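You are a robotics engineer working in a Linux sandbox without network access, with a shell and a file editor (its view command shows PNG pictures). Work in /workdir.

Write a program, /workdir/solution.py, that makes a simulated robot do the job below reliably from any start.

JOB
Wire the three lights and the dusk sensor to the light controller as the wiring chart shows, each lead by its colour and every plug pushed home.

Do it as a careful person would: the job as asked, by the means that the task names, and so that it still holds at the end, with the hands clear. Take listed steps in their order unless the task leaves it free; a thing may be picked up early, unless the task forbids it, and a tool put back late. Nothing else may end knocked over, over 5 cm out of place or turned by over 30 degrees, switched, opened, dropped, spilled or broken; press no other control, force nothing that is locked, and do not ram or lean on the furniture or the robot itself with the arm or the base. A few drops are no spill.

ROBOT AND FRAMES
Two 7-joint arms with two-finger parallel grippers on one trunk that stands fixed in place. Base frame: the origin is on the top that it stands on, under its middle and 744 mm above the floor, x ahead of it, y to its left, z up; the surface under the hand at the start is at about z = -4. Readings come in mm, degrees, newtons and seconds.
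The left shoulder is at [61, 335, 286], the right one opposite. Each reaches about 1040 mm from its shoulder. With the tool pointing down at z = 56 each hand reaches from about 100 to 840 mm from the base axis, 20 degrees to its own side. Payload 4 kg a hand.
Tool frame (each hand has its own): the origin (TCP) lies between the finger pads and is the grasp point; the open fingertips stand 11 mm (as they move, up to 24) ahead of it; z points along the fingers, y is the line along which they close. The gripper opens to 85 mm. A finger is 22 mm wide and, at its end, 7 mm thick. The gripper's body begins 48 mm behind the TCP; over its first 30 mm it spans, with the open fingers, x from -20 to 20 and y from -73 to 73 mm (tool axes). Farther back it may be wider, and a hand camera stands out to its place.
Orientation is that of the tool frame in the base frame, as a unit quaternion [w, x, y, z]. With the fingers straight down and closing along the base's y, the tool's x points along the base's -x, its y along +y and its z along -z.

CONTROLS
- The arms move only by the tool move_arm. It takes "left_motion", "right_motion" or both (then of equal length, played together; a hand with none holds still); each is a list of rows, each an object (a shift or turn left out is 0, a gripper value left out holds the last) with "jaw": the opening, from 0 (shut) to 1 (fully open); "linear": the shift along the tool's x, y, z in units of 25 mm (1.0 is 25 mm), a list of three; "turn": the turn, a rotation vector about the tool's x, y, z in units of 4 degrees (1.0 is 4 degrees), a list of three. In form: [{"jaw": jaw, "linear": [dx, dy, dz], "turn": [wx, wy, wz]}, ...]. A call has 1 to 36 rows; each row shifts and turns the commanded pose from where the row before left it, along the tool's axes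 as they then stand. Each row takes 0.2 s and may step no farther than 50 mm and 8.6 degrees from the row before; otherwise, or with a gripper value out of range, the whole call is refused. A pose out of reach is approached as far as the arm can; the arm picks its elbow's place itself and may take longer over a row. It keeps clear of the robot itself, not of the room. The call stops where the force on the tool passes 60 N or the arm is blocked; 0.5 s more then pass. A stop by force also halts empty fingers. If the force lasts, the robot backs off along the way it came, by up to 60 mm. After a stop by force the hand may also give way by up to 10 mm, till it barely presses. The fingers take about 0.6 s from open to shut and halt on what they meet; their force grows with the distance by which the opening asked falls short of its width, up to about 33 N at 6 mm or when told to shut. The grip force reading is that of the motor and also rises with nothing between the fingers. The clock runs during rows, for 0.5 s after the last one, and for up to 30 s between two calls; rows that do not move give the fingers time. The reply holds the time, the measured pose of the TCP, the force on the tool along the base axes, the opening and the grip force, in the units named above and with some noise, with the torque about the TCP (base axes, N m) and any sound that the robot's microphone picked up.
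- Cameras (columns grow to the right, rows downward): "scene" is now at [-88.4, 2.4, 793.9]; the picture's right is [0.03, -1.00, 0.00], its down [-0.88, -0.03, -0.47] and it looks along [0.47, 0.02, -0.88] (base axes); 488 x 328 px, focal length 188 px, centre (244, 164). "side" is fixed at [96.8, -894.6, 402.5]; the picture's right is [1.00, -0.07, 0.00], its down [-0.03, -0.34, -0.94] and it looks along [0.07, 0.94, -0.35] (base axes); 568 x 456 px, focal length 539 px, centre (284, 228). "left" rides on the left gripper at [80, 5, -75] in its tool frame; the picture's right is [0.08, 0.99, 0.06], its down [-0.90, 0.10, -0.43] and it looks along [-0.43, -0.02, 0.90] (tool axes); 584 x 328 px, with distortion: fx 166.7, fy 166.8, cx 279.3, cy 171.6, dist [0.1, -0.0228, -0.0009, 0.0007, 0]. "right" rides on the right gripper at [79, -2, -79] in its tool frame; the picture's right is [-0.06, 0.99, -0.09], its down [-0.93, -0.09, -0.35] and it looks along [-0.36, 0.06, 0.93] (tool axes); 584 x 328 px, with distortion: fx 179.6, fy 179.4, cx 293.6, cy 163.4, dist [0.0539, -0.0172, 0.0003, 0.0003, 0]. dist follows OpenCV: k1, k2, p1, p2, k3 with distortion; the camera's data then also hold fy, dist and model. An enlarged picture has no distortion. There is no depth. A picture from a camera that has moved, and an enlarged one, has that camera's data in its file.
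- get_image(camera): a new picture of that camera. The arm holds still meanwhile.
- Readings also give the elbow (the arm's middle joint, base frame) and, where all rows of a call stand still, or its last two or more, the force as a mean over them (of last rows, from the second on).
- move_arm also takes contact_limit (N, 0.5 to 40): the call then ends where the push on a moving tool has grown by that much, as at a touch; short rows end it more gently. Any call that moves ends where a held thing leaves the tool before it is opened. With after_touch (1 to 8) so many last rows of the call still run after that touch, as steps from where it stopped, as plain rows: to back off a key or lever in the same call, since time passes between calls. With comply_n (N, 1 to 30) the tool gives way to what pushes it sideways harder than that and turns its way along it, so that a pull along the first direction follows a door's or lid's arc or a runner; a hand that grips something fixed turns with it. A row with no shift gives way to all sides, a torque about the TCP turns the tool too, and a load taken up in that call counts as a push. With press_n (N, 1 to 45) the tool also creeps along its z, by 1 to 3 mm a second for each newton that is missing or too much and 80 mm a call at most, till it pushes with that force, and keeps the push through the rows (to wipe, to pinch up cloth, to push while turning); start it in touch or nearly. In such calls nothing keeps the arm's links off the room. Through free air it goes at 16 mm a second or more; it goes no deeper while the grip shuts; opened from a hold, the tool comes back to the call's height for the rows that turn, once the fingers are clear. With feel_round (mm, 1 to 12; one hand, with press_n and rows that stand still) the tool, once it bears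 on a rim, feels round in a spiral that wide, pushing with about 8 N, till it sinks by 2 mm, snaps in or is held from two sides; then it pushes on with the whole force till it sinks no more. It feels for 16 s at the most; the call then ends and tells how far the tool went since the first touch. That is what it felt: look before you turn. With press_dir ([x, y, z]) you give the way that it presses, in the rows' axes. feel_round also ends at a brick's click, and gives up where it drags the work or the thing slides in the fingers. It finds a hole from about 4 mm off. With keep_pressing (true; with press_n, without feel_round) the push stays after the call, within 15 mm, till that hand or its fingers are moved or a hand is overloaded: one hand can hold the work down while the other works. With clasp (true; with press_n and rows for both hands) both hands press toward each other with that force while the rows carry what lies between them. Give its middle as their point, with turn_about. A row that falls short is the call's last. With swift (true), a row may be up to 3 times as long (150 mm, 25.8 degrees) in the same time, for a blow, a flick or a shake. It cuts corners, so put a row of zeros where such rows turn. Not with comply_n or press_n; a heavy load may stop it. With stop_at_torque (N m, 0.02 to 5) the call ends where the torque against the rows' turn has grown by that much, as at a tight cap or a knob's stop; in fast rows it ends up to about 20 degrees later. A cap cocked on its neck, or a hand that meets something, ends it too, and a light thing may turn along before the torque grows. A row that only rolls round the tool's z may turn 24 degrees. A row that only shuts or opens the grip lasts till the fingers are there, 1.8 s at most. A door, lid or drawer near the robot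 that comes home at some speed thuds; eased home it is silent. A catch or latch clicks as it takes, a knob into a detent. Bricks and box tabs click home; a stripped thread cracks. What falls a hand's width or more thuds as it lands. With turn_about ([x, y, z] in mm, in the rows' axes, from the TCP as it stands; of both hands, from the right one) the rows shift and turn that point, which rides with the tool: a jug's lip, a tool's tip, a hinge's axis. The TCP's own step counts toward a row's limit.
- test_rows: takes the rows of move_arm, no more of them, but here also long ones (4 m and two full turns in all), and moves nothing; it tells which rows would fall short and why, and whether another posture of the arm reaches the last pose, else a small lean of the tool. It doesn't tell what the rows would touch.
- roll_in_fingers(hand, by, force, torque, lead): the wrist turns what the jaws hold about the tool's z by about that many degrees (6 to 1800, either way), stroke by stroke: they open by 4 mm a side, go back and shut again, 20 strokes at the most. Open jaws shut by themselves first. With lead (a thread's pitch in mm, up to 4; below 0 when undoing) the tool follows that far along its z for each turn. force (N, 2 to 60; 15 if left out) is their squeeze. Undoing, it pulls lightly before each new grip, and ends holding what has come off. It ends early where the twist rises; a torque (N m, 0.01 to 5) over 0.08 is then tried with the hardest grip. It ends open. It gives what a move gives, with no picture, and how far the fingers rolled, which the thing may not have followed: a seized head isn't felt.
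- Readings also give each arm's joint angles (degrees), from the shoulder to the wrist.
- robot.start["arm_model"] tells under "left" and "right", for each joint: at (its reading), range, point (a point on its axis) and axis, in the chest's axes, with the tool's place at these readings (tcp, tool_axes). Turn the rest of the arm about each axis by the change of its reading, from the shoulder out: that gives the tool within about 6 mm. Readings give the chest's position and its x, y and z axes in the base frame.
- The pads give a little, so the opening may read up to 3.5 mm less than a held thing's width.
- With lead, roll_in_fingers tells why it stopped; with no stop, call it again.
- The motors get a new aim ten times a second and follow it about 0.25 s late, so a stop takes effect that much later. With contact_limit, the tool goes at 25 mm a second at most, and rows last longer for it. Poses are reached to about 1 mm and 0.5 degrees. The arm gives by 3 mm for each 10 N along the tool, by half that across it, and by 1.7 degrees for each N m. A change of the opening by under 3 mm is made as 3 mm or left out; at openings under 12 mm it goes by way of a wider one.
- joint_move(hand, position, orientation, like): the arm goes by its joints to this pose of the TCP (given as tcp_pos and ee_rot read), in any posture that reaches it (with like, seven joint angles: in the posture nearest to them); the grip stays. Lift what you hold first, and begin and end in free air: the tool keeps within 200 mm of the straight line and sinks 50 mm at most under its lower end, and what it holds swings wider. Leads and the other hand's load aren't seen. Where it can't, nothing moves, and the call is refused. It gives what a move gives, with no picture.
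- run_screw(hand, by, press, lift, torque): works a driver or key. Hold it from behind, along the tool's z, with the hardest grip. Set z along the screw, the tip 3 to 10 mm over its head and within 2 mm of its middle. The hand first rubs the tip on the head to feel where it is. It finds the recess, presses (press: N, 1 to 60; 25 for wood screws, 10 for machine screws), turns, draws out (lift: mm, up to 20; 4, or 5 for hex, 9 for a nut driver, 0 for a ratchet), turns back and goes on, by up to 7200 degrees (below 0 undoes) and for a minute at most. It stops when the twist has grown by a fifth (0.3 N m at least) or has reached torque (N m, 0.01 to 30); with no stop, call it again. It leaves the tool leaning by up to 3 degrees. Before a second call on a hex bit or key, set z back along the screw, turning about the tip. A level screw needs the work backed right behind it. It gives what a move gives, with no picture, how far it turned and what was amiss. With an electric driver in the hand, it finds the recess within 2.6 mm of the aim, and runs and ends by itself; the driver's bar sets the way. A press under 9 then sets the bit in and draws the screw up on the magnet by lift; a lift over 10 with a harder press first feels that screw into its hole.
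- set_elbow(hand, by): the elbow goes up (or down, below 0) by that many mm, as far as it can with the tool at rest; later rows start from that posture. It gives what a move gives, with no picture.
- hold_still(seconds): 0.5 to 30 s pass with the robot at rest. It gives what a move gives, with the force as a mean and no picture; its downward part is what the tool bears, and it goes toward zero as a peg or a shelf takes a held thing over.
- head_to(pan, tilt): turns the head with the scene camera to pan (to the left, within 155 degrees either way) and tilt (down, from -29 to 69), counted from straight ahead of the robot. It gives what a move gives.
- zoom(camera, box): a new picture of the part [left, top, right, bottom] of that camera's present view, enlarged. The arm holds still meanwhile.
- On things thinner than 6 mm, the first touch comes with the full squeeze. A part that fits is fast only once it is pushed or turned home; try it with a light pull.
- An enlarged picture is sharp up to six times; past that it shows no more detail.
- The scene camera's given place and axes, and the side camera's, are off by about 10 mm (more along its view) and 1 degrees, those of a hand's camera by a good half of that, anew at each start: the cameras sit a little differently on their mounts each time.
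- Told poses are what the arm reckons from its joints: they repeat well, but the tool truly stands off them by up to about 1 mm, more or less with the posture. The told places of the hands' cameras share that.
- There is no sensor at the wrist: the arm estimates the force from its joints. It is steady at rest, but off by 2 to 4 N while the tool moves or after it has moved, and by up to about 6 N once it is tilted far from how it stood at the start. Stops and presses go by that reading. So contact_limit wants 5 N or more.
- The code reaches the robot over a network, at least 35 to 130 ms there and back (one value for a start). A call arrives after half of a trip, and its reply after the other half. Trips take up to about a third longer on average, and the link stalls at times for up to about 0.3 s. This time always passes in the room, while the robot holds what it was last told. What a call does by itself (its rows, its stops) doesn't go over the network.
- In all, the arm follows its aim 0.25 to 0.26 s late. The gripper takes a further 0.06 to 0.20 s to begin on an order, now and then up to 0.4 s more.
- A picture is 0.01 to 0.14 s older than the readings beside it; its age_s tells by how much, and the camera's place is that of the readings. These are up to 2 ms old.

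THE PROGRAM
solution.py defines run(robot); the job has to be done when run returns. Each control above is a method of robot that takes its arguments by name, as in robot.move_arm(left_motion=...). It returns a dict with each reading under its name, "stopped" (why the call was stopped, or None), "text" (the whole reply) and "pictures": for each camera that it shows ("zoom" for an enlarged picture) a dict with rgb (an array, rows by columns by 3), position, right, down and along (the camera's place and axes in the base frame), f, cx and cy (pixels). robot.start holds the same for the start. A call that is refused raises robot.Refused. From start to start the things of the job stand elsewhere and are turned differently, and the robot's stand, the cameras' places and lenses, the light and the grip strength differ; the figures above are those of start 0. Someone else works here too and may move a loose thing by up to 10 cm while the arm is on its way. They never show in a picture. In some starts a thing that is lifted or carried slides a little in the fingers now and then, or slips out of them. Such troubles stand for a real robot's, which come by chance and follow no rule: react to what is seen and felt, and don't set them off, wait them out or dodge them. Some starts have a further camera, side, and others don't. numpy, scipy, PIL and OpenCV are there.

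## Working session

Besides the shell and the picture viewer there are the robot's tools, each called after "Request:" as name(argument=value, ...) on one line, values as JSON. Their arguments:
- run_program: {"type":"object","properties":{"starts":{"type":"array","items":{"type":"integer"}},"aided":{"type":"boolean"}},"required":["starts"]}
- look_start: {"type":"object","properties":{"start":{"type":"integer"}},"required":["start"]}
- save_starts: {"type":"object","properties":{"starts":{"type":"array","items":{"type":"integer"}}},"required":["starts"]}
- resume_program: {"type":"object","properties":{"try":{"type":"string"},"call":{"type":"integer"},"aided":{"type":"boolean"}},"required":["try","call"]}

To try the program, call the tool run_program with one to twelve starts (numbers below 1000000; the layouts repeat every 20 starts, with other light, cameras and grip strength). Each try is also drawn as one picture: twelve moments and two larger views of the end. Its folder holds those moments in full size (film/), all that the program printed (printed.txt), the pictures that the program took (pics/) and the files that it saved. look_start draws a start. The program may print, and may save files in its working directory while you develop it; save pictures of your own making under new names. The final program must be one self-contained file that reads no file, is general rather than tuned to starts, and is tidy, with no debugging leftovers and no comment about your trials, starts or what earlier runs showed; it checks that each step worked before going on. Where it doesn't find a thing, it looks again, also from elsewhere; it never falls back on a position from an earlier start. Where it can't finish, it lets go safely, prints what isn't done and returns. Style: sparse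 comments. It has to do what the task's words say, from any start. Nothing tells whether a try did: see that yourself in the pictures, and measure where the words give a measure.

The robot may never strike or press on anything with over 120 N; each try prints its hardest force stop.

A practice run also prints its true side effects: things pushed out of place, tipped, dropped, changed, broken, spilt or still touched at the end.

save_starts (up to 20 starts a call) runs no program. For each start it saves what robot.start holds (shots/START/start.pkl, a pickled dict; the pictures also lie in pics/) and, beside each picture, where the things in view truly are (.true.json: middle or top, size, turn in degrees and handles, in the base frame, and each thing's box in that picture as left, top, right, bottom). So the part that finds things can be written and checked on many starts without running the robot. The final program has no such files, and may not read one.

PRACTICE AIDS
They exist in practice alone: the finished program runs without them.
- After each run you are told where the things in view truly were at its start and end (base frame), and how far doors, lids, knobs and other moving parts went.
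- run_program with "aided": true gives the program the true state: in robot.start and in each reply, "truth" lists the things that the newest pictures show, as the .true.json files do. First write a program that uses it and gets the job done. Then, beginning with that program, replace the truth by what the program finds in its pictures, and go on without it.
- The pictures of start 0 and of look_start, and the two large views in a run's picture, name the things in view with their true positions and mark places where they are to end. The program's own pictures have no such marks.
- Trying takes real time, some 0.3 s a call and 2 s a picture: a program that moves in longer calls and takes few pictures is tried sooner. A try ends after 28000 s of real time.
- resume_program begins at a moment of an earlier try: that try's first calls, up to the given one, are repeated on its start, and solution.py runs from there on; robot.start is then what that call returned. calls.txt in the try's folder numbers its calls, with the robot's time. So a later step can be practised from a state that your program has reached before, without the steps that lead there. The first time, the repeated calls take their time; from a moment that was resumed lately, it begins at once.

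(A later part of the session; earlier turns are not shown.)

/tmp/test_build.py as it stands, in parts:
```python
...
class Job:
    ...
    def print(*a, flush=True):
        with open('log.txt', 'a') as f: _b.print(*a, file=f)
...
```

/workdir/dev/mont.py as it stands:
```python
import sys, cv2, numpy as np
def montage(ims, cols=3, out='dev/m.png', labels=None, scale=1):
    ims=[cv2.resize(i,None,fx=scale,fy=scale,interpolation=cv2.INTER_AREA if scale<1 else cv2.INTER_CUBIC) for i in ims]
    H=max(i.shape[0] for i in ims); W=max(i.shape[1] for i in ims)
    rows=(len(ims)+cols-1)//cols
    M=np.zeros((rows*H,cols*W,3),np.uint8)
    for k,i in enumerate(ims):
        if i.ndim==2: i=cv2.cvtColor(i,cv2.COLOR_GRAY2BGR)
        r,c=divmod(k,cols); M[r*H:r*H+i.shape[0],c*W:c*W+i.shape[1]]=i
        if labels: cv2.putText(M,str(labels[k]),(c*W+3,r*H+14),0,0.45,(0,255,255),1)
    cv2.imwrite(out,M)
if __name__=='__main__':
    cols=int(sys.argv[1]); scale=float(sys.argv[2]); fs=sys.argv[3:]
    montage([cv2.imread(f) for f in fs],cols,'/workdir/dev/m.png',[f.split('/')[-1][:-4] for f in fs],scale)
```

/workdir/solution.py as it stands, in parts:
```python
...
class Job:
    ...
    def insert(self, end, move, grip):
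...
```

View /workdir/dev/m.png

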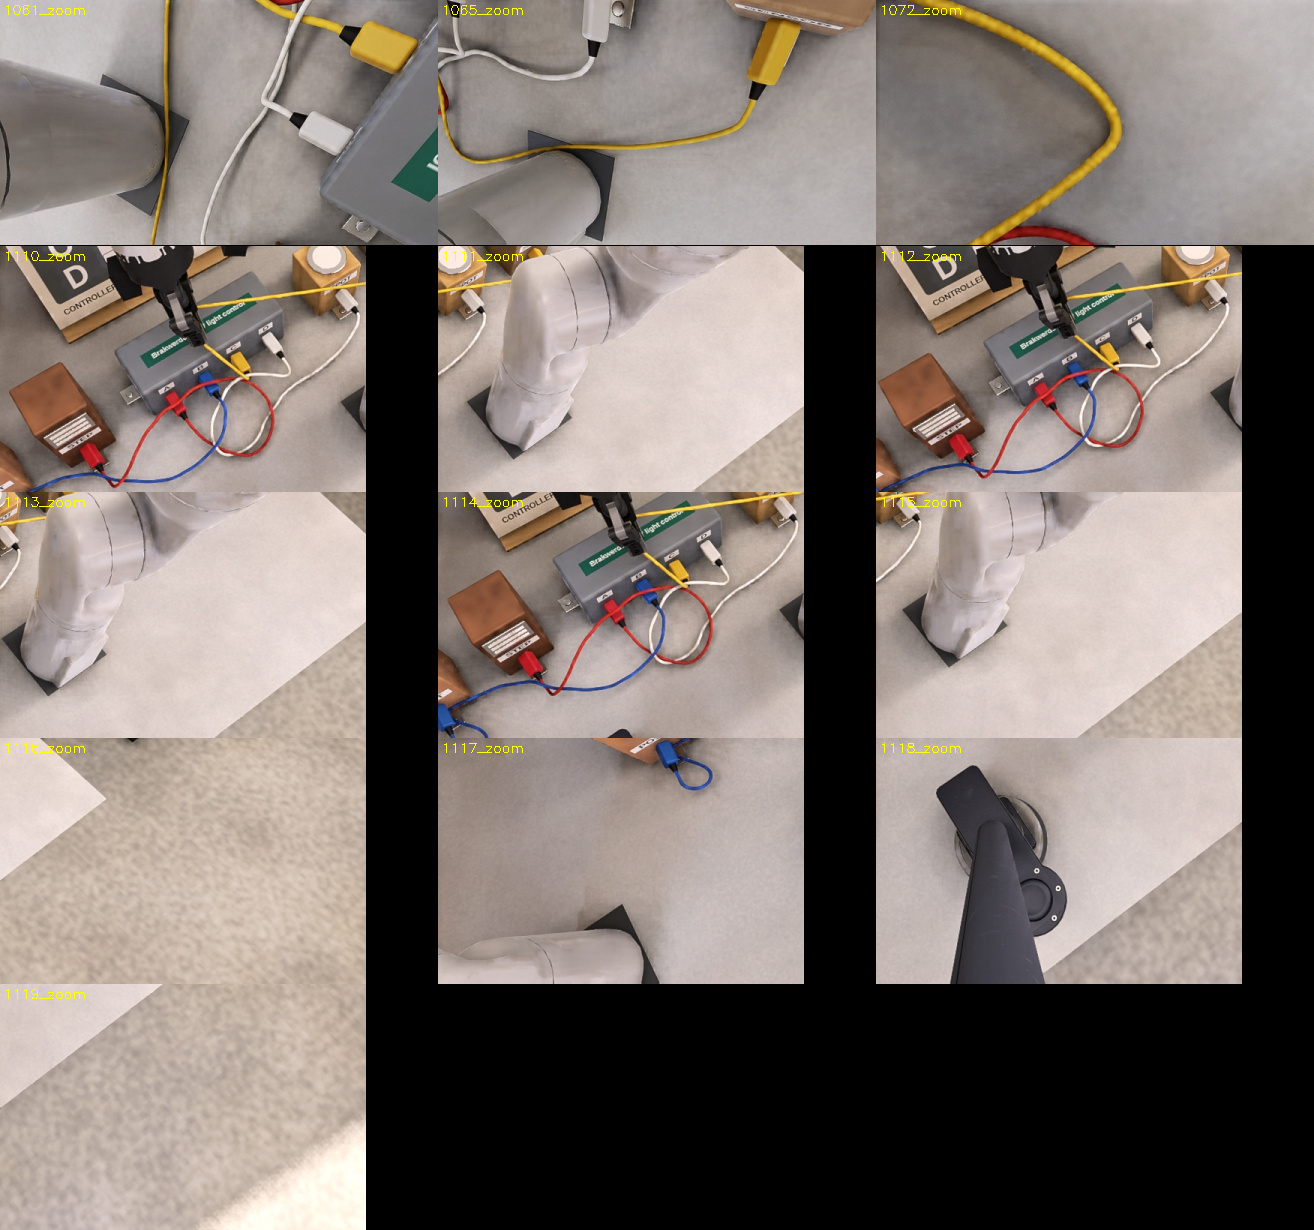

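```bash
cd /workdir && python3 - <<'EOF'
import cv2, sys
sys.path.insert(0,'dev')
from mont import montage
P='runs/034_start517/pics/'
a=cv2.imread(P+'1110_zoom.png')[0:200,150:380]
ims=[cv2.resize(a,None,fx=2.5,fy=2.5,interpolation=cv2.INTER_CUBIC)]
import glob,os
for k in (1120,1121,1122,1123,1124,1125,1126,1127,1128,1129,1130,1131,1132):
    if os.path.exists(P+f'{k}_zoom.png'): print(k,end=' ')
for k in (1124,1126,1128):
    if os.path.exists(P+f'{k}_zoom.png'): ims.append(cv2.imread(P+f'{k}_zoom.png'))
montage(ims,2)
EOF
sed -n 1056,1075p runs/034_start517/calls.txt | awk '{printf "%s:%s:%s  ", $1,$2,$4}'; grep -n "def clearing" -A32 solution.py; grep -n "def follow" -A18 solution.py; grep -n "def grip_on" -A14 solution.py; grep -n "def hand_balls" -A22 solution.py; grep -n "def open_to" -A12 solution.py
```

```text
1120 1121 1123 1125 1127 1129 1056:1759.2:zoom  1057:1759.3:zoom  1058:1761.5:joint_move  1059:1761.5:zoom  1060:1762.8:joint_move  1061:1762.9:zoom  1062:1764.1:joint_move  1063:1764.2:zoom  1064:1766.0:joint_move  1065:1766.1:zoom  1066:1767.9:joint_move  1067:1771.0:joint_move  1068:1773.8:joint_move  1069:1774.0:zoom  1070:1777.3:joint_move  1071:1777.4:zoom  1072:1779.5:joint_move  1073:1781.0:joint_move  1074:1781.1:zoom  1075:1783.5:joint_move  1676:    def clearing(self, end, table, rims, whim):
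1677-        """A move that takes up a wired lead's slack so that it no longer reaches the rims, or None."""
1678-        run, arc, options = end.run, arc_lengths(end.run), []
1679-        steps = np.vstack([spin(Z, np.arange(0, 360, 20)) @ (far * X) for far in (30, 55, 85, 120, 160)])
1680-        anchors = np.searchsorted(arc, [45, arc[-1] - 45])
1681-        for k, worth, _ in self.holds(end, table):
1682-            goals, spans = run[k] + steps, np.abs(arc[anchors] - arc[k])
1683-            shortfall = (cdist(goals, rims)[..., None] + cdist(rims, run[anchors]) - spans).min((1, 2))
1684-            worths = (worth + 3 * np.minimum(shortfall, 60) - 0.3 * length(steps) - 2 * end.snag(k, goals)
1685-                      + whim * self.random.random(len(goals)))
1686-            allowed = (cdist(goals, run[anchors]) < spans - 28).all(1) & (self.site.bench.local(goals)[:, 0] < -65)
1687-            options += [(worth, k, goal) for worth, goal in zip(worths[allowed], goals[allowed])]
1688-        moves, grips = {}, {}
1689-        for worth, k, goal in sorted(options, key=lambda option: -option[0]):
1690-            if len(moves) < 5 and k not in moves and (move := self.towing(end, k, None, goal, 0, grips, whim)):
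1691-                moves[k] = worth - 2 * move.slant, move
1692-        return max(moves.values(), key=lambda option: option[0], default=(0, None))[1]
1693-
1694-    def openness(self, places):
1695-        """How free and how well seen places on the table are; zero at best."""
1696-        rig = self.rig
1697-        lacks = [140 - rig.stand.distance(places + 80 * Z), 1.6 * (self.site.bench.local(places)[:, 0] + 100),
1698-                 0.15 * (320 - cdist(places, rig.posts[:2]).min(1)), 30 * rig.space(*HANDS).hides(rig.head.position, places),
1699-                 2 * self.site.overhang(places)]
1700-        return -np.maximum(lacks, 0).sum(0)
1701-
1702-    def grips_at(self, key, plug):
1703-        """A few grips by which an arm can lift a plug, or the cord, from a place."""
1704-        shapes = itertools.product((0, 16, -16, 31, -31, 43, -43), (0, 180), (0, -8, 8, -16, 16, -24, 24) if plug else (0, -6, 6))
1705-        grips = []
1706-        for shape in sorted(shapes, key=lambda shape: abs(shape[0]) + 2 * abs(shape[2])):
1707-            grip = grip_on(self.site.width if plug else 6, *shape)
1708-            rise = [key, key + [0, 0, 45, 0, 0]]
1196:    def follow(self, poses, postures):
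1197-        """Carries what the fingers hold through poses."""
1198-        least = 0.6 * self.gap - 0.8
1199-        for k, (pose, posture) in enumerate(zip(poses, postures)):
1200-            self.ease(pose)
1201-            if self.gap < least:
1202-                raise Trouble('the lead slipped out of the fingers')
1203-            self.steer(posture, poses[k + 1:])
1204-
1205-    def open_to(self, gap):
1206-        if abs(gap - self.gap) > 2:
1207-            self.rows([{'jaw': float(gap / 85)}, {}])
1208-
1209-    def view_from(self, points, wanted, facing):
1210-        """Brings the hand's camera near the wanted place, with points of a surface in plain sight."""
1211-        target = points.mean(0)
1212-        space, distance = self.rig.space(self.other), length(wanted - target)
1213-        places = wanted + self.random.normal(0, distance / 3, (150, 3)) * np.linspace(0, 1, 150)[:, None]
1214-        places = places[(unit(places - target) @ facing > 0.4) & (length(places - target) > 125)]
1429:def grip_on(thickness, tilt, flip, lean=0, back=0):
1430-    """A grip from above, tilted back and leaning aside, with the fingers' lowest corner just over the table."""
1431-    R = spin(X, lean) @ spin(Y, -tilt) @ DOWN @ spin(Z, flip)
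1432-    corner = np.abs(R[2, :2]) @ [11, thickness / 2 + 11]
1433-    return (1.6 + corner - thickness / 2) * Z - back * X - finger_reach(thickness) * R[:, 2], R
1434-
1435-
1436-def squared(grip):
1437-    """The grip once the pads have centred the plug and turned it flat against them."""
1438-    p, R = inverse(grip)
1439-    pin, left = unit(R[:, 0] * [1, 0, 1]), Y * np.sign(R[1, 1])
1440-    return inverse((p * [1, 0, 1], np.column_stack([pin, left, np.cross(pin, left)])))
1441-
1442-
1443-def hovering(pose):
811:def hand_balls(p, R, gap):
812-    balls = np.vstack([gripper_balls(gap), [(0, 0, -160, 48), (79, 0, -98, 28), (55, 0, -118, 22),
813-                                            (54, -22, -155, 33), (54, 22, -155, 33)]])
814-    centres = p[..., None, :] + balls[:, :3] @ np.swapaxes(R, -1, -2)
815-    return np.concatenate([centres, np.broadcast_to(balls[:, 3:], centres.shape[:-1] + (1,))], -1)
816-
817-
818-def link_balls(points):
819-    """The upper arm, and the forearm with the wrist."""
820-    shoulder, elbow, wrist, flange = (points[..., j, :] for j in (1, 3, 5, 6))
821-    return (np.concatenate([ball_row(shoulder, elbow, 58, 8), ball_row(elbow, elbow, 72, 1)], -2),
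822-            np.concatenate([ball_row(elbow, wrist, 52, 7), ball_row(wrist, wrist, 64, 1),
823-                            ball_row(wrist, 0.3 * wrist + 0.7 * flange, 48, 4)], -2))
824-
825-
826-@dataclass
827-class Space:
828-    """Obstacles: balls, and boxes given as middle, axes and half sizes."""
829-    balls: np.ndarray
830-    boxes: list
831-
832-    def plus(self, *balls):
833-        return Space(np.vstack([self.balls, *balls]), self.boxes)
1205:    def open_to(self, gap):
1206-        if abs(gap - self.gap) > 2:
1207-            self.rows([{'jaw': float(gap / 85)}, {}])
1208-
1209-    def view_from(self, points, wanted, facing):
1210-        """Brings the hand's camera near the wanted place, with points of a surface in plain sight."""
1211-        target = points.mean(0)
1212-        space, distance = self.rig.space(self.other), length(wanted - target)
1213-        places = wanted + self.random.normal(0, distance / 3, (150, 3)) * np.linspace(0, 1, 150)[:, None]
1214-        places = places[(unit(places - target) @ facing > 0.4) & (length(places - target) > 125)]
1215-        sight = unit([-0.14, 0, 1])
1216-        in_tool = np.array([np.cross(Y, sight), Y, sight])
1217-        options = []
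```

View /workdir/dev/m.png

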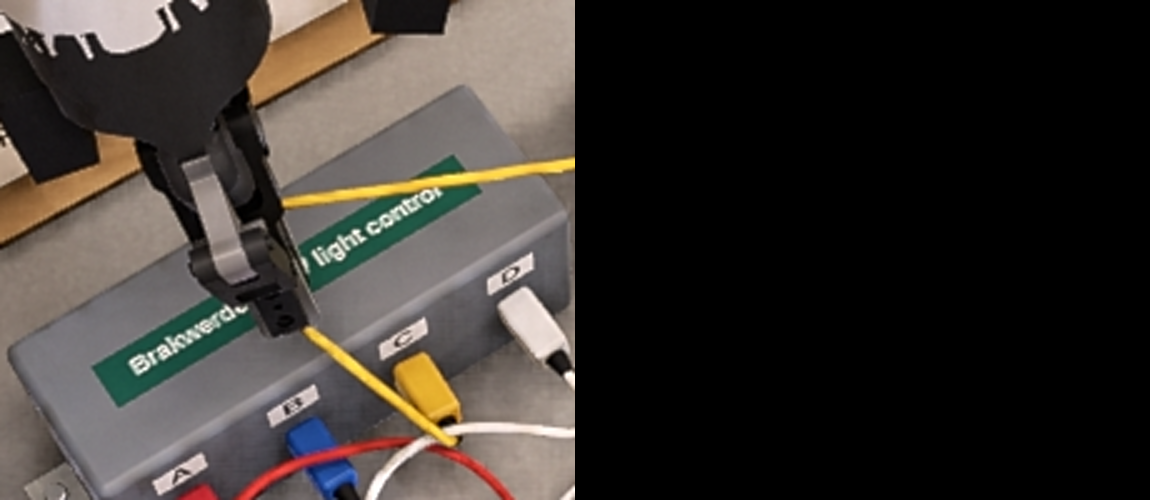

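```bash
cd /workdir && grep -n "def shake_off" -A18 src/j_job.py; grep -n "def let_go" -A18 src/j_job.py; grep -l -i "shake\|caught" runs/*/log.txt 2>/dev/null; grep -i -n "shake\|caught" runs/*/log.txt | cut -c1-170 | head -50
```

```text
332:    def shake_off(self, arm, twist):
333-        """Gives slack to a loop that has caught on the fingers, so that it drops off."""
334-        p, R = arm.pose
335-        dbg('shake', p, arm.force)
336-        toward = unit(unit(arm.force) - 0.2 * Z)
337-        for far in (160, 120, 80, 40):
338-            low = p + far * toward
339-            low[2] = max(low[2], self.rig.table + 45)
340-            if min(self.planner.clearance(np.linspace(p, low, 8), R), self.planner.clearance(low, R @ spin(Z, twist))) > 12:
341-                arm.slide(low, contact_limit=12)
342-                arm.open_to(48)
343-                arm.slide(arm.aim[0], R @ spin(Z, twist), contact_limit=9)
344-                arm.open_to(self.site.width)
345-                arm.slide(arm.aim[0], R, contact_limit=9)
346-                return
347-
348-    def plug_in(self, end, move):
349-        self.planner.shunned.append(move.spot)
350-        grip = self.take_plug(move)
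315:    def let_go(self, arm):
316-        """Opens the fingers and draws them off by the way that has most room."""
317-        arm.open_to(self.site.width + 11)
318-        p, R = arm.pose
319-        rise = self.rig.table + 100 - p[2]
320-        if rise > 5:
321-            upright = unit(Z - R[:, 1] * R[2, 1])
322-            ways = [np.linspace(p, p + max(rise, 30) * spin(R[:, 1], lean) @ upright, 6)[1:] for lean in (0, -15, 15, -30, 30)]
323-            way = max(ways, key=lambda way: min(self.planner.clearance(way, R), 8) + min(self.planner.clearance(way[-1], R), 25) / 5)
324-            arm.slide(way[-1], R, contact_limit=15)
325-        for twist in (25, -25, 50, -50):
326-            if not any(arm.get_clear() for _ in range(4) if arm.pose[0][2] < self.rig.table + 270):
327-                dbg_fingers(arm, 'free') if twist != 25 else 0
328-                return
329-            dbg_fingers(arm, 'caught')
330-            self.shake_off(arm, twist)
331-
332-    def shake_off(self, arm, twist):
333-        """Gives slack to a loop that has caught on the fingers, so that it drops off."""
runs/020_start227/log.txt
runs/024_start249/log.txt
runs/024_start251/log.txt
runs/024_start255/log.txt
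runs/024_start257/log.txt
runs/028_start261/log.txt
runs/028_start266/log.txt
runs/028_start267/log.txt
runs/028_start274/log.txt
runs/029_start281/log.txt
runs/029_start285/log.txt
runs/029_start291/log.txt
runs/029_start293/log.txt
runs/029_start298/log.txt
runs/029_start317/log.txt
runs/029_start337/log.txt
runs/031_start301/log.txt
runs/031_start377/log.txt
runs/032_start302/log.txt
runs/032_start305/log.txt
runs/032_start311/log.txt
runs/032_start313/log.txt
runs/032_start397/log.txt
runs/032_start437/log.txt
runs/020_start227/log.txt:2:[3 829s] shake [488.2 505.2 129.9] [-1.3 -3.2 -2.9]
runs/024_start249/log.txt:211:[506 740s] shake [243.7 -50.6 149.3] [-2.1  4.4 -2.8]
runs/024_start251/log.txt:338:[852 1284s] shake [ 192.6 -112.   127.7] [ 4.1 -4.7 -4.2]
runs/024_start255/log.txt:334:[645 968s] shake [228.9 301.9 223.2] [ 1.2 -0.5  0.1]
runs/024_start257/log.txt:587:[977 1609s] shake [ -51.  -163.1  244.1] [ 6.3 -1.6 -3.1]
runs/028_start261/log.txt:185:[412 705s] shake [ 182.3 -120.4  122.9] [ 1.3  2.8 -2.4]
runs/028_start266/log.txt:264:[538 888s] shake [182.4 -26.  126.9] [ 6.8  3.7 -1.6]
runs/028_start266/log.txt:333:[702 1148s] shake [ 292.2 -287.3  229.9] [-0.8 -2.3 -4.1]
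runs/028_start267/log.txt:289:[578 946s] shake [539.6 551.8 142.5] [1.  0.6 0.1]
runs/028_start274/log.txt:171:[316 488s] shake [ 42.5 165.8 162.7] [ 6.   1.2 -2. ]
runs/029_start281/log.txt:301:[874 1383s] shake [183.7 -85.9 129.6] [ 2.2  1.7 -2.2]
runs/029_start285/log.txt:337:[763 1400s] shake [  11.1 -112.7  202.6] [-0.7 -1.4 -1.9]
runs/029_start291/log.txt:155:[327 461s] shake [ 235.9 -466.7  150.2] [-0.6  9.4 -1.4]
runs/029_start293/log.txt:830:[1052 1580s] shake [198.5 133.1 180. ] [ 2.7  2.4 -6.6]
runs/029_start298/log.txt:253:[566 939s] shake [ 183.8 -156.4  100.7] [-0.1  2.7 -5. ]
runs/029_start317/log.txt:146:[289 576s] shake [ 166.9 -217.5  158.1] [-0.1  1.7 -4.1]
runs/029_start337/log.txt:158:[323 564s] shake [ 153.2 -183.4  123.9] [-0.3  3.4 -5.6]
runs/031_start301/log.txt:721:[923 1561s] shake [207.4 112.1 157.3] [ 1.1  5.7 -1.6]
runs/031_start377/log.txt:1683:[2134 3575s] shake [ 160.3 -128.7  100.4] [ 1.5 -3.7 -6.4]
runs/031_start377/log.txt:1685:[2137 3576s] shake [ 160.6 -131.9  104.9] [ 1.4 -4.  -6.4]
runs/031_start377/log.txt:1687:[2140 3578s] shake [ 161.1 -132.5  108.8] [ 0.9 -4.9 -5.5]
runs/032_start302/log.txt:239:[493 809s] shake [ 251.1 -303.7  168.7] [ 0.4  0.7 -2.9]
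runs/032_start305/log.txt:757:[1042 1615s] shake [213.  154.2 104.4] [-1.3 -0.7 -0.1]
runs/032_start311/log.txt:309:[744 1182s] shake [ 184.3 -106.8  115.9] [ 3.6 -3.  -3.8]
runs/032_start313/log.txt:261:[568 929s] shake [ 75.8 101.6 130.4] [ 4.7 -0.9 -2.4]
runs/032_start313/log.txt:460:[1115 1859s] shake [203.4 118.4 177.1] [ 2.6  7.9 -5.8]
runs/032_start397/log.txt:775:[1909 3333s] shake [ 119.  -115.1  155.2] [ 1.1 -3.5 -0.8]
runs/032_start397/log.txt:958:[2528 4307s] shake [124.6 -84.2 149.5] [ 0.  -4.1 -1.6]
runs/032_start437/log.txt:468:[1135 1907s] shake [ 121.8 -143.5  142. ] [ 3.  -2.5 -2. ]
runs/032_start437/log.txt:484:[1189 1985s] shake [ 160.7 -127.   115. ] [ 1.7 -1.4 -5.2]
runs/032_start437/log.txt:486:[1197 1996s] shake [ 171.5 -133.2  129.9] [ 1.2 -4.1 -4.4]
```

```bash
cd /workdir && cat dev/dbg.py | head -80; ls dev; grep -h "cord grip" runs/0{28,29,31,32}*/log.txt | awk '{for(i=1;i<=NF;i++) if($i=="grip") print $(i+1)}' | sort -n | awk '{a[int($1*2)/2]++} END {for(k in a) print k, a[k]}' | sort -n
```

```text
import pickle as _pickle, time as _time
np.set_printoptions(precision=1, suppress=True, linewidth=200)
_N = [0]
np.seterr(over='ignore')
_T0 = _time.time()
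def dbg(*a):
    print(f'[{_time.time()-_T0:.0f}]', *[np.round(x, 2) if isinstance(x, (float, np.floating)) else x for x in a], flush=True)
def dbg_image(name, image):
    _N[0] += 1
    image = np.clip(np.asarray(image, float), 0, 255).astype('u1')
    cv2.imwrite(f'd{_N[0]:03d}_{name}.jpg', image[..., ::-1] if image.ndim == 3 else image)
def dbg_save(name, *things):
    _N[0] += 1
    def plain(t):
        if isinstance(t, (list, tuple)): return [plain(x) for x in t]
        if isinstance(t, dict): return {k: plain(x) for k, x in t.items()}
        if hasattr(t, '__dataclass_fields__'):
            d = {k: plain(getattr(t, k)) for k in t.__dataclass_fields__}
            if 'rgb' in d: d['rgb'] = np.clip(d['rgb'], 0, 255).astype('u1')
            return {'_cls': type(t).__name__, **d}
        return t
    _pickle.dump(plain(things), open(f'd{_CALLS[0]:04d}_{_N[0]:03d}_{name}.pkl', 'wb'))
_CALLS = [0]
_SIM = [0.0]
_TRUTH = {}
def dbg(*a):
    print(f'[{_CALLS[0]} {_SIM[0]:.0f}s]', *[np.round(x, 2) if isinstance(x, (float, np.floating)) else x for x in a], flush=True)
def dbg_call(control, arguments, reply):
    _CALLS[0] += 1
    _SIM[0] = reply.get('time', _SIM[0])
    if reply.get('truth'): _TRUTH['now'] = reply['truth']
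    extra = [l for l in reply['text'].split('\n') if l and not l.startswith(('time', 'left_', 'right_', 'chest', 'head', 'left joints', 'right joints'))]
    if control not in ('zoom', 'get_image') and (extra or reply['stopped']): dbg('  >', control, reply['stopped'], extra)
def dbg_hop(arm, q, p):
    if np.abs(arm.q - q).max() > 8 or length(arm.pose[0] - p) > 2: dbg('  hop off', arm.hand, q, arm.q, arm.pose[0] - p)
def dbg_marks(image, points, lines=()):
    image = np.ascontiguousarray(np.clip(image, 0, 255).astype('u1'))
    for p in points: cv2.circle(image, tuple(np.round(p).astype(int).tolist()), 16, (255, 0, 255), 1)
    for l in lines: cv2.polylines(image, [np.round(l).astype('i4')], False, (0, 255, 0), 1)
    return image
def dbg_image(name, image):
    _N[0] += 1
    image = np.clip(np.asarray(image, float), 0, 255).astype('u1')
    cv2.imwrite(f'd{_CALLS[0]:04d}_{_N[0]:03d}_{name}.jpg', image[..., ::-1] if image.ndim == 3 else image)
def dbg_sockets(site):
    dbg('bench', site.bench.origin, heading(site.bench.inward), site.rig.errors)
    dbg({name: (site.bench.local(s.origin)[1:], ''.join(g.view.camera[0] for g in site.sightings if g.name == name)) for name, s in site.sockets.items()})
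if '_f' not in globals():
    import builtins as _b
    def print(*a, flush=True):
        with open('log.txt', 'a') as f: _b.print(*a, file=f)
def dbg_found(plug, view, pitch):
    _TRUTH.setdefault('found', []).append((plug, filling(view, plug), pitch))
def dbg_ease(arm, pose, q):
    drift = 0 if q is None else np.abs(arm.q - q).max()
    if drift > 22 or length(arm.pose[0] - pose[0]) > 3 or length(arm.force) > 8:
        dbg('  ease', arm.hand, 'off', arm.pose[0] - pose[0], angle_between(arm.pose[1], pose[1]), 'F', arm.force, 'q', arm.q, 'plan', q)
def dbg_true(plug):
    T = [t for t in _TRUTH.get('now') or [] if t['name'] == plug.colour + ' plug']
    if not T: return None
    t = min(T, key=lambda t: length(plug.middle - t['centre']))
    return plug.turn.T @ (plug.middle - t['centre']), round(t['size'][2] / 3.3, 1), t.get('tilt'), int(round(np.degrees(np.arccos(plug.pin[2]))))
def dbg_plug(name, view, plug, guess=None):
    im = np.ascontiguousarray(np.clip(view.rgb, 0, 255).astype('u1'))
    eye = (plug.turn.T @ (view.position - plug.middle) / plug.width)[None]
    for outline in (body_outline, boot_outline):
        pts, _, w = outline(eye)
        for uv in view.project(plug.middle + pts[0][w[0] > 0] * plug.width @ plug.turn.T):
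            cv2.circle(im, tuple(np.clip(uv, -99, 9999).round().astype(int).tolist()), 2, (0, 255, 0), -1)
    dbg_image(name, im)
    rel = () if guess is None else (guess.turn.T @ (plug.middle - guess.middle), Rotation.from_matrix(guess.turn.T @ plug.turn).as_rotvec(degrees=True))
    dbg(' ', name, plug.colour, 'score', plug.score, 'fill', filling(view, plug), 'w', plug.width, *rel, 'true', dbg_true(plug))
    dbg_save(name, view, plug, guess)
def dbg_state(job, table, ends):
    rig, site = job.rig, job.site
    dbg_map(table, table.plugs, [e.run for e in ends])
    dbg('ends', [(e.colour, e.socket, site.bench.local(e.run[0])[:2].round().tolist(), e.plug and round(float(e.plug.score), 2), int(e.wrapped)) for e in ends])
def dbg_map(m, plugs=(), routes=(), name='map'):
    im = np.ascontiguousarray(np.clip(m.rgb, 0, 255).astype('u1'))
    im[~m.seen] = (70, 40, 70)
at.py
base.py
body.txt
brief.sh
build.py
dbg.py
exp.py
kin.py
lib.py
log.sh
m.png
m1.png
maps.sh
mont.py
rs.py
sc0.png
sc12.png
sc18.png
sc6.png
src_028
src_031
src_032
sub.py
t1.py
t10.py
t11.py
t12.py
t13.py
t14.py
t15.py
t16.py
t2.py
t20.py
t21.py
t22.py
t23.py
t3.py
t30.py
t31.py
t32.py
t33.py
t34.py
t35.py
t36.py
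t37.py
t38.py
t39.py
t4.py
t40.py
t41.py
t5.py
t6.py
t7.py
t8.py
t9.py
tools.py
x_survey.py
0 30
0.5 28
1 42
1.5 35
2 61
2.5 103
3 29
3.5 1
```

```bash
cd /workdir && cp -r src dev/src_034 && cp solution.py dev/solution_034.py && cat dev/exp.py | head -40; sed -n 1275,1428p solution.py
```

```text
START=0
def grip_R(yaw, tilt=0, roll=0):
    return Rz(yaw) @ Rx(roll) @ Ry(-tilt) @ DOWN
def project(c, P):
    d = np.asarray(P, float) - c['position']
    x, y = d @ c['right'] / (d @ c['along']), d @ c['down'] / (d @ c['along'])
    if 'dist' in c:
        k1, k2, p1, p2, k3 = c['dist']; r = x*x+y*y; g = 1+k1*r+k2*r*r
        x, y = x*g+2*p1*x*y+p2*(r+2*x*x), y*g+p1*(r+2*y*y)+2*p2*x*y
    return np.stack([c['cx']+c['f']*x, c['cy']+c.get('fy', c['f'])*y], -1)
class Exp(Bot):
    def __init__(s, robot):
        Bot.__init__(s, robot)
        now = s.st
        if 'side' not in s.st.get('pictures', {}): print('keys', list(now), list(now['pictures'])); s.st = pickle.load(open(f'/workdir/shots/{START}/start.pkl','rb'))
        s.st0 = s.st
        s.K = {h: Kinematics(s.st['arm_model'][h], np.array(s.st['chest position'])) for h in ('left', 'right')}
        s.cam = {}
        for h in s.K:
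            p, R = s.pose(h); c = dict(s.st['pictures'][h])
            c['position'] = R.T @ (c['position']-p)
            for k in ('right', 'down', 'along'): c[k] = R.T @ c[k]
            s.cam[h] = c
        s.st = now
        if 'time' not in now: s.st = robot.hold_still(seconds=0.5)
    def q(s, h): return np.array(s.st[h+'_joint angles'])
    def jm(s, h, p, R, like=None):
        Q = s.K[h].postures(np.array(p, float), R, margin=8)
        if not len(Q): print('no ik', p); return
        e = s.K[h].chain(Q)[0][:, 3, 2]
        q = Q[np.argmin(np.abs(Q-(s.q(h) if like is None else like)).sum(1)-e)]
        t = time.time(); t0 = s.st['time']; q0 = s.q(h)
        try:
            s.st = s.r.joint_move(hand=h, position=list(map(float, p)), orientation=R_quat(R), like=q.tolist())
        except s.r.Refused as ex:
            print('refused', p, ex); return
        print('jm', h, 'want', q.round(1), 'got', s.q(h), 'dq', np.abs(q-q0).max().round(), 'T', round(s.st['time']-t0, 1), 'real', round(time.time()-t, 1), 'err', (s.pose(h)[0]-p).round(1), s.st['stopped'])
        return s.st
    def view(s, h):
        if h not in s.cam: return s.st0['pictures'][h]
        for arm in rig.arms.values():
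            attempt(arm.park)
        if not any(attempt(self.read_chart, left) for left in (0, 200, -200)):
            raise Trouble('the chart was not read')
        rig.turn_head(self.bench.at(-100))
        self.find_sockets()

    def find_controller(self):
        rig = self.rig
        for share in itertools.product((0.5, 0.35, 0.65), repeat=2):
            strips = controller_strips(rig.enlarge('scene', share * rig.head.size, 2.8))
            if strips:
                strips = controller_strips(rig.enlarge('scene', rig.head.project(strips[0][1]), 3))
            if strips and strips[0][0] < 1.3:
                _, middle, along = strips[0]
                inward = np.cross(Z, along) * np.sign(np.cross(Z, along) @ middle)
                self.bench = Frame(middle * [1, 1, 0] - 42 * inward + rig.table * Z, inward)
                return
        raise Trouble('the controller is not in view')

    def furnish(self):
        """Sets up what the arms keep clear of: the fittings, the zone behind them and the walls."""
        bench = self.bench
        boxes = [bench.box((start, 500), (-700, 700), (0, top)) for start, top in [(115, 130), (160, 210), (230, 310), (375, 2000)]]
        boxes += [bench.box((-900, 500), (645, 800), (0, 2000)), bench.box((-900, -720), (-1200, 800), (0, 2000))]
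        if self.surveyed:
            boxes.append(bench.box((0, 100), (-120, 120), (0, bench.local(self.sockets['A'].origin)[2] + 45)))
            for name, (top, *lamp) in SHAPES.items():
                socket = self.sockets[name]
                _, left, up = bench.local(socket.origin)
                boxes += [socket.box((0, 82), (-40, 40), (-up, top)), socket.box(*lamp),
                          bench.box((-22, 0), (left - 12, left + 12), (0, 6))]
            boxes += [self.sockets[name].box((-46, 0), (-10, 10), (-10, 10)) for name in self.seated]
        else:
            boxes += [bench.box((-30, 115), span, (0, top)) for span, top in [((-440, -140), 215), ((-140, 140), 100), ((140, 440), 215)]]
        self.rig.room = Space(self.rig.stand.balls, self.rig.stand.boxes + boxes)

    def wrap_length(self, run):
        """How much cord from the run's start has to be drawn out from behind a post."""
        inward, left, _ = np.moveaxis((run[:, None] - self.rig.posts) @ self.bench.axes.T, -1, 0)
        behind = (inward[1:] < 0) & (left[1:] * left[:-1] <= 0)
        return arc_lengths(run)[1:][behind[:, behind.sum(0) % 2 == 1].any(1)].max(initial=0)

    def overhang(self, places):
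        """How far places lie within the strip along the table's edges."""
        inward, left, _ = np.moveaxis(self.bench.local(places), -1, 0)
        return np.maximum(np.maximum(-inward - 280, np.abs(left) - 520), 0)

    def read_chart(self, left):
        rig = self.rig
        rig.turn_head(self.bench.at(200, left, 100))
        wide = rig.look('scene', self.bench.corners((200, 330), (-380, 300), (60, 290)))
        bands = green_bands(wide, 250, 5)
        if not bands:
            raise Trouble('the chart is not in view')
        title = Frame(bands[0][1], self.bench.inward)
        half = bands[0][3] / 2 + 30
        self.chart = read_chart(rig.look('scene', title.at([30, 30, -130, -130], [-half, half] * 2, [30, 30, -230, -230])), title.inward)
        print('chart:', self.chart)

    def settle(self, sightings):
        self.rig.errors, front, holes, self.sightings = adjust(sightings, self.bench)
        self.sockets = {name: Frame(hole, front.inward) for name, hole in holes.items()}
        middle = front.local(holes['A'] / 2 + holes['D'] / 2)[1] if {'A', 'D'} <= set(holes) else 0
        self.bench = Frame(front.at(0, middle), front.inward)
        self.furnish()

    def sight(self, camera, left, names):
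        front = Frame(self.bench.at(0, left, 40), self.bench.inward)
        view = self.rig.look(camera, front.corners((-15, 15), (-120, 120), (-25, 50)))
        seen = sight_sockets(self.rig.true(view), front, 145, names)
        if seen:
            self.settle(self.sightings + [Sighting(name, view, hole) for name, hole in seen])

    def align_head(self):
        """Sets the head's camera right by the sockets as the hands have found them."""
        self.rig.errors['scene'] = np.zeros(6)
        views = {left: self.rig.look('scene', self.bench.corners((-50, 50), (left - 150, left + 150), (0, 90))) for left in (260, 0, -260)}
        views = {name: views[min(views, key=lambda left: length(self.bench.at(0, left) - socket.origin))]
                 for name, socket in self.sockets.items()}
        spotted = spot_sockets(views, self.sockets)
        names = {s.name for s in self.sightings if s.view.camera in HANDS}
        self.settle(spotted + [s for s in self.sightings if s.view.camera in HANDS or s.name not in names])

    def visit(self, arm, left, names, bearing, distance):
        points, outward = self.bench.at(-32, left + np.array([-60, 0, 60]), 70), -self.bench.inward
        arm.view_from(points, points[1] + distance * spin(Z, bearing) @ unit(Z + outward), outward)
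        self.sight(arm.hand, left, names)

    def sure(self):
        """Whether each socket was seen twice and each hand's camera has seen enough to be set right."""
        names, cameras = [s.name for s in self.sightings], [s.view.camera for s in self.sightings]
        return min(map(names.count, LETTERS + DEVICES)) >= 2 and min(map(cameras.count, HANDS)) >= 6

    def find_sockets(self):
        stations = [(260, DEVICES), (0, LETTERS), (-260, DEVICES)]
        for station in stations:
            self.sight('scene', *station)
        for bearing, (side, hand) in itertools.product((25, -10, 45), zip((1, -1), HANDS)):
            if self.sure():
                break
            arm = self.rig.arms[hand]
            for k, turn, distance in [(0, -side, 240), (1, 0, 320), (1, side, 180), (1, -side, 145), (2, -side, 210)]:
                attempt(self.visit, arm, *stations[::side][k], turn * bearing, distance)
            attempt(arm.park)
        if len(self.sockets) == 8 and sum(s.view.camera == 'scene' for s in self.sightings) < 7:
            self.align_head()
        if len(self.sockets) < 8:
            raise Trouble('not all sockets were found')
        self.surveyed = True
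        self.furnish()


# ---------------------------------------------------------------- planning moves

@dataclass
class End:
    """An end of a lead: its loose plug if that was seen, the cord's run from it, and where wired leads lie on that."""
    colour: str
    socket: str
    partner: str
    plug: Plug
    run: np.ndarray
    covers: np.ndarray
    wrapped: float

    def snag(self, k, goals, paid_out=0):
        """How far a lead on top is dragged along when the run's point k is taken to a goal."""
        run, arc = self.run, arc_lengths(self.run)
        onward = goals[..., None, :] - run[self.covers]
        back = unit(run[np.where(self.covers < k, 0, -1)] - run[self.covers])
        free = np.abs(arc[self.covers] - arc[k]) + paid_out
        return (np.minimum((onward * back).sum(-1), length(onward) - free + 70) * (free > -35)).max(-1, initial=0)


@dataclass
class Move:
    """Tool poses and postures, from hovering over a thing to the end of its way; grip is the tool in the thing's frame."""
    arm: Arm
    grip: tuple
    poses: list
    cost: float
    postures: np.ndarray
    plug: Plug = None

    @property
    def spot(self):
        return compose(self.poses[1], inverse(self.grip))[0]

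    @property
    def slant(self):
        return np.degrees(np.arccos(-self.grip[1][2, 2]))
```

```bash
cd /workdir && sed -n 1443,1675p solution.py
```

```text
def hovering(pose):
    """The pose drawn back so that the hand's camera sees past the fingers."""
    return pose[0] + pose[1] @ [-25, 0, -90], pose[1]


def sweep(keys, grip, step):
    """Tool poses that take a held thing through keys of place, yaw and roll."""
    keys = np.array(keys)
    counts = np.maximum(length(np.diff(keys[:, :3], axis=0)), 3 * length(np.diff(keys[:, 3:], axis=0))) // step + 2
    states = np.vstack([keys[:1]] + [np.linspace(a, b, int(count))[1:] for a, b, count in zip(keys, keys[1:], counts)])
    return compose((states[:, :3], spin(Z, states[:, 3]) @ spin(X, states[:, 4])), grip)


class Planner:
    """Works out moves that both keep clear of everything and suit one of the arms."""

    def __init__(self, site):
        self.site, self.rig = site, site.rig
        self.random = np.random.default_rng(0)
        self.litter, self.shunned, self.pads, self.known = [], [], {}, {}

    def avoid(self, plugs):
        self.litter = [(plug.middle, plug.turn.T, plug.width * np.array([1.2, 0.5, 0.5]) - 4) for plug in plugs]
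        self.known = {}

    def setbacks(self, point):
        """How many moves that began about here have failed."""
        return sum(length(point - spot) < 20 for spot in self.shunned)

    def clearance(self, p, R):
        room = self.rig.room
        return self.rig.hand_clearance(p, R, 28, Space(room.balls, room.boxes + self.litter)).min()

    def fetching(self, keys, grip, whim=0):
        """The move that takes a thing through the keys and leaves it, or None."""
        ends = sweep(keys[:1], grip, 15), sweep(keys[-1:], grip, 15)
        parts = *ends, *map(hovering, ends), sweep(keys, grip, 15)
        arms = [arm for arm in self.rig.arms.values() if all(arm.kin.spans(*part) for part in parts)]
        if not arms or any(self.clearance(*part) < 3 for part in parts):
            return None
        poses = list(zip(*sweep(keys, grip, 46)))
        poses = [hovering(poses[0]), *poses, hovering(poses[-1])]
        move = min((Move(arm, grip, poses, *arm.thread(poses)) for arm in arms), key=lambda move: move.cost + whim * self.random.random())
        return move if move.cost < 130 + whim else None

    def touching(self, table):
        """A move down to a bare spot of the table."""
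        spots = self.site.bench.at(*np.mgrid[-260:-50:20, -300:301:20]).reshape(-1, 3)
        bare = np.minimum(table.elbow_room(None, spots), table.exposure(spots))
        bare = np.min([bare] + [length(spots - plug.middle) - 20 for plug in table.plugs], 0)
        spots = sorted(spots[bare > 24], key=lambda spot: length(spot - self.site.bench.at(-130)))
        for spot, yaw in itertools.product(spots, (0, 90, 270)):
            if move := self.fetching([[*spot + 8 * Z, heading(self.site.bench.inward) + yaw, 0]], grip_on(0, 0, 0)):
                return move
        raise Trouble('no bare spot of the table is in reach')

    def crossings(self, arm, start, end, grip, room, anchor):
        """Yields keys from one to another that stay in front of the fittings, off the stand and within the cord's reach."""
        bench = self.site.bench
        lane = -50 - min(length((end - start)[:2]) / 5, 40)
        for rise in np.linspace(0, 1, 200) ** 0.6 * 400:
            spread = min(rise / 140, 1)
            shares = np.sort(np.clip([[0.25], [0.75]] + spread * self.random.normal(0, [0.25, 0.7, 0.7], (2, 3)), 0, 1), 0)
            vias = start + shares[:, [0, 0, 0, 1, 2]] * (end - start)
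            vias[:, :3] -= np.maximum(bench.local(vias[:, :3])[:, :1] - lane, 0) * bench.inward
            vias += spread * self.random.normal(0, [35, 35, 0, 10, 10], (2, 5))
            vias[:, 2] += rise * self.random.random() * self.random.uniform(0.5, 1, 2)
            keys = [start, *vias, end]
            p, R = sweep(keys, grip, 15)
            track = compose((p, R), inverse(grip))[0]
            if (arm.kin.spans(p, R) and bench.local(track)[:, 0].max() < max(bench.local(start[:3])[0] + 1, -25)
                    and (anchor is None or length(track - anchor).max() < max(length(track[0] - anchor) + 5, 420))
                    and not self.site.wrap_length(track) and self.rig.stand.distance(track * [1, 1, 0] + 80 * Z).min() > 12
                    and self.clearance(p, R) > room):
                yield keys

    def entries(self, name, grip, lean):
        """The ways into a socket with a grip, the plug being rolled about its pin: roll, room, arm and keys."""
        socket, width = self.site.sockets[name], self.site.width
        for roll in range(-65, 66, 5):
            seat, gate = (np.array([*socket.at(-back), heading(socket.inward), roll - lean]) for back in (width, 1.6 * width + 9))
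            over = gate + [*spin(socket.inward, roll) @ (32 * Z), 0, 0]
            way = sweep([over, gate, seat, over], grip, 20)
            arms = [arm for arm in self.rig.arms.values() if arm.kin.spans(*way)]
            if arms and (room := self.clearance(*way)) > 0.5:
                yield from ((roll, room, arm, [over, gate, seat]) for arm in arms)

    def suits(self, arm, keys, grip):
        """Whether an arm has postures for a short way."""
        way = arm.hand, np.array(keys).tobytes(), grip[1].tobytes()
        if way not in self.known:
            self.known[way] = np.isfinite(arm.thread(list(zip(*sweep(keys, grip, 46))))[0])
        return self.known[way]

    def plugging(self, end, whim):
        """A move that takes a plug to just in front of its socket, or None."""
        plug, socket, partner = end.plug, self.site.sockets[end.socket], self.site.seated.get(end.partner)
        # The plug is turned the way that leaves the cord in an open loop.
        outward = heading(socket.inward) + 90 * np.sign(-socket.local(self.site.sockets[end.partner].origin)[1])
        first = np.array([*plug.middle, outward + wrap(heading(plug.pin) - outward), 0])
        lifted = first + [0, 0, 45, 0, 0]
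        options = []
        for tilt, flip, lean in itertools.product(range(0, 41, 5), (0, 180), (0, -8, 8)):
            grip, shape = grip_on(self.site.width, tilt, flip, lean, 2.5 - tilt / 20), (end.socket, tilt, flip, lean)
            rise = sweep([first, lifted], grip, 46)
            arms = [arm for arm in self.rig.arms.values() if arm.kin.spans(*rise) and arm.kin.spans(*hovering(rise))]
            if arms and (below := min(self.clearance(*rise), self.clearance(*hovering(rise)))) > 2:
                if shape not in self.known:
                    self.known[shape] = list(self.entries(end.socket, grip, lean))
                for roll, room, arm, entry in self.known[shape]:
                    penalty = abs(tilt - 22) + flip / 6 + 0.6 * abs(roll) + 5 * abs(lean) + 12 * max(5 - room, 5 - below, 0)
                    options += [(penalty + whim * self.random.random(), arm, flip, grip, min(room, below), entry)] * (arm in arms)
        best, tries = None, Counter()
        for penalty, arm, flip, grip, room, entry in sorted(options, key=lambda option: option[0]):
            kind = arm.hand, flip, entry[0][4] // 20
            if tries.total() > 20 or best and best.cost < penalty + 25 + 10 * tries.total():
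                break
            if tries[kind] < 4 and self.suits(arm, [first, lifted], grip) and self.suits(arm, entry, grip):
                tries[kind] += 1
                for keys in itertools.islice(self.crossings(arm, lifted, entry[0], grip, min(room - 0.1, 8), partner and partner.tail), 3):
                    poses = list(zip(*sweep([first, *keys, *entry[1:]], grip, 46)))
                    poses.insert(0, hovering(poses[0]))
                    cost, postures = arm.thread(poses)
                    if cost < np.inf:
                        braced = arm.bracing(postures[-1], poses[-1], socket.inward, self.site.push)[-1]
                        cost += 6 * max(self.site.push - arm.strength(braced, socket.inward), 0)
                    if cost + penalty < (best.cost if best else np.inf):
                        best = Move(arm, grip, poses[:-1], cost + penalty, postures[:-1], plug)
                        break
        return best

    def plugging_cost(self, end, place, yaw):
        plug = Plug(end.colour, np.append(place[:2], self.rig.table + self.site.width / 2), spin(Z, yaw), self.site.width)
        move = self.plugging(replace(end, plug=plug), 0)
        return min(move.cost, 200) if move else np.inf

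    def launch_pads(self, end):
        """Places and yaws on the table from which a plug can be taken to its socket."""
        bench, key = self.site.bench, (end.socket, *self.site.seated)
        if key not in self.pads:
            spots = itertools.product(bench.at(*np.mgrid[-240:-79:80, -450:451:75]).reshape(-1, 3),
                                      heading(bench.inward) + np.arange(0, 360, 45))
            self.pads[key] = np.array([(*place, yaw) for place, yaw in spots if self.plugging_cost(end, place, yaw) < np.inf])
        return self.pads[key]

    def holds(self, end, table):
        """Places along a lead where it can be taken, each with its worth and with the plug there, if any."""
        run, arc, seated = end.run, arc_lengths(end.run), self.site.seated
        free = ndimage.minimum_filter1d(table.elbow_room(end.colour, run), 9)
        free = np.min([free] + [length(run - plug.middle) - 32 for plug in table.plugs], 0)
        plain = ndimage.maximum_filter1d(table.distance([end.colour], run), 7) < 4
        lying = (arc >= 150 * (end.socket in seated)) & (arc < arc[-1] - 150 * (end.partner in seated))
        holds = [(k, free[k], None) for k in np.flatnonzero(plain & (free > 8) & lying)[::4]]
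        holds += [(k, table.elbow_room(end.colour, run[k]) - 10, plug)
                  for k in (0, len(run) - 1) for plug in table.plugs if length(plug.middle - run[k]) < 8]
        return [(k, 5 * min(room, 18) - 150 * self.setbacks(run[k]), plug) for k, room, plug in holds
                if arc[k] >= 1.1 * end.wrapped and self.setbacks(run[k]) < 2]

    def pulls(self, end, k, table, whim):
        """Ways to draw a lead from a place on it: worth, goal, swing, and where the plug then lies and points."""
        site, run, arc = self.site, end.run, arc_lengths(end.run)
        along, socket = unit(np.gradient(run, axis=0) * [1, 1, 0]), site.sockets[end.socket]
        choices = range(-120, 121, 15) if k else range(0, 360, 15), (60, 110, 170, 240, 320), (0,) if k else range(-135, 136, 45)
        turn, far, swing = np.array(list(itertools.product(*choices))).T
        goals = run[k] + far[:, None] * apply(spin(Z, turn), along[k])
        # The plug follows the cord's run until the cord is straight.
        bend = np.searchsorted(arc, end.wrapped) if end.wrapped else max(k - 25, 0)
        gain, behind = length(goals - run[bend]) - (arc[k] - arc[bend]), unit((run[bend] - goals) * [1, 1, 0])
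        reached, following = np.minimum(np.searchsorted(arc, gain), len(run) - 1), (gain < arc[bend])[:, None]
        places = np.where(following, run[reached], goals + arc[k] * behind)
        if k:
            swing = np.clip(wrap(heading(-behind.T) - heading(along[k])), -70, 70)
        yaws = heading(np.where(following, -along[reached], behind).T) if k else heading(-along[0]) + swing
        paid_out = np.where(end.covers < k, -gain[:, None], np.maximum(cdist(goals, run[end.covers]) - arc[end.covers] + arc[k], 0))
        worth = (np.where(gain < 1.2 * end.wrapped, gain - 1.2 * end.wrapped - 200, self.openness(places))
                 + 1.5 * np.minimum(table.elbow_room(end.colour, places), 40) - 0.15 * (far + arc[k]) - 0.3 * np.abs(swing)
                 - 8 * np.minimum(end.snag(k, goals), 40) - np.minimum(end.snag(0, socket.at(-35), paid_out), 100)
                 - 0.1 * length(places - socket.at(-130)) - site.overhang(goals) + whim * self.random.random(len(far)))
        allowed = (site.bench.local(goals)[:, 0] < -65) & (site.overhang(goals) < 35) & (gain > 35)
        if end.partner in site.seated:
            allowed &= length(goals - run[-1]) < max(arc[-1], 480) - arc[k] - 50
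        else:
            # A cord is stiff enough to push its other plug along.
            rest = run[-1] - run[k]
            if length(rest) < 200:
                pushed = goals + apply(spin(Z, swing), rest)
            else:
                pushed = run[-1] + np.outer(np.maximum((goals - run[k]) @ unit(rest), 0), unit(rest))
            allowed &= site.overhang(pushed) <= max(site.overhang(run[-1]), 35)
        return zip(*[part[allowed] for part in (worth, goals, swing, places, yaws)])

    def towing(self, end, k, handle, goal, swing, grips, whim):
        """The move that takes a lead from a place on it to a goal, or None; grips keeps those found for each place."""
        if not end.wrapped and self.site.wrap_length(np.linspace(end.run[k], goal, 20)):
            return None
        first = np.array([*end.run[k], heading(handle.pin if handle else np.gradient(end.run, axis=0)[k]), 0])
        keys = [first, first + [0, 0, 45, 0, 0], *[[*goal + up * Z, first[3] + swing, 0] for up in (45, 12)]]
        if k not in grips:
            grips[k] = self.grips_at(first, handle)
        move = next(filter(None, (self.fetching(keys, grip, whim) for grip in grips[k])), None)
        return move and replace(move, plug=handle)

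    def best_draw(self, end, options, whim):
        """The best of the draws that can be made, and whether the plug can be plugged in after it."""
        best, top, sequels, grips, tries = (None, False), -np.inf, {}, {}, Counter()
        for worth, k, handle, goal, swing, place, yaw in sorted(options, key=lambda option: -option[0]):
            if worth < top + 45 or len(sequels) > 60:
                break
            move = tries[k] < (150 if handle else 25) and self.towing(end, k, handle, goal, swing, grips, whim)
            if not move:
                tries[k] += 1
                continue
            cell = tuple(np.round([*place[:2] / 50, yaw / 30]))
            if cell not in sequels:
                sequels[cell] = self.plugging_cost(end, place, yaw)
            worth -= 0.6 * min(sequels[cell], 300) + (1 if handle else 3) * max(move.slant - 8, 0)
            if worth > top:
                best, top = (move, sequels[cell] < np.inf), worth
        return best

    def drawing(self, end, table, whim):
        """A move that takes the lead by its cord or by a plug and leaves this end easier to plug in, or None."""
        options = [(worth + gain, k, handle, *pull) for k, worth, handle in self.holds(end, table)
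                   for gain, *pull in self.pulls(end, k, table, whim)]
        move, ready = self.best_draw(end, options, whim)
        if ready or not move or end.wrapped:
            return move
        pads = self.launch_pads(end)
        if not len(pads):
            return None
        lacks = [(length(pads[:, :3] - place) + np.abs(wrap(pads[:, 3] - yaw))).min() for *_, place, yaw in options]
        return self.best_draw(end, [(worth - 1.5 * lack, *rest) for (worth, *rest), lack in zip(options, lacks)], whim)[0]
```

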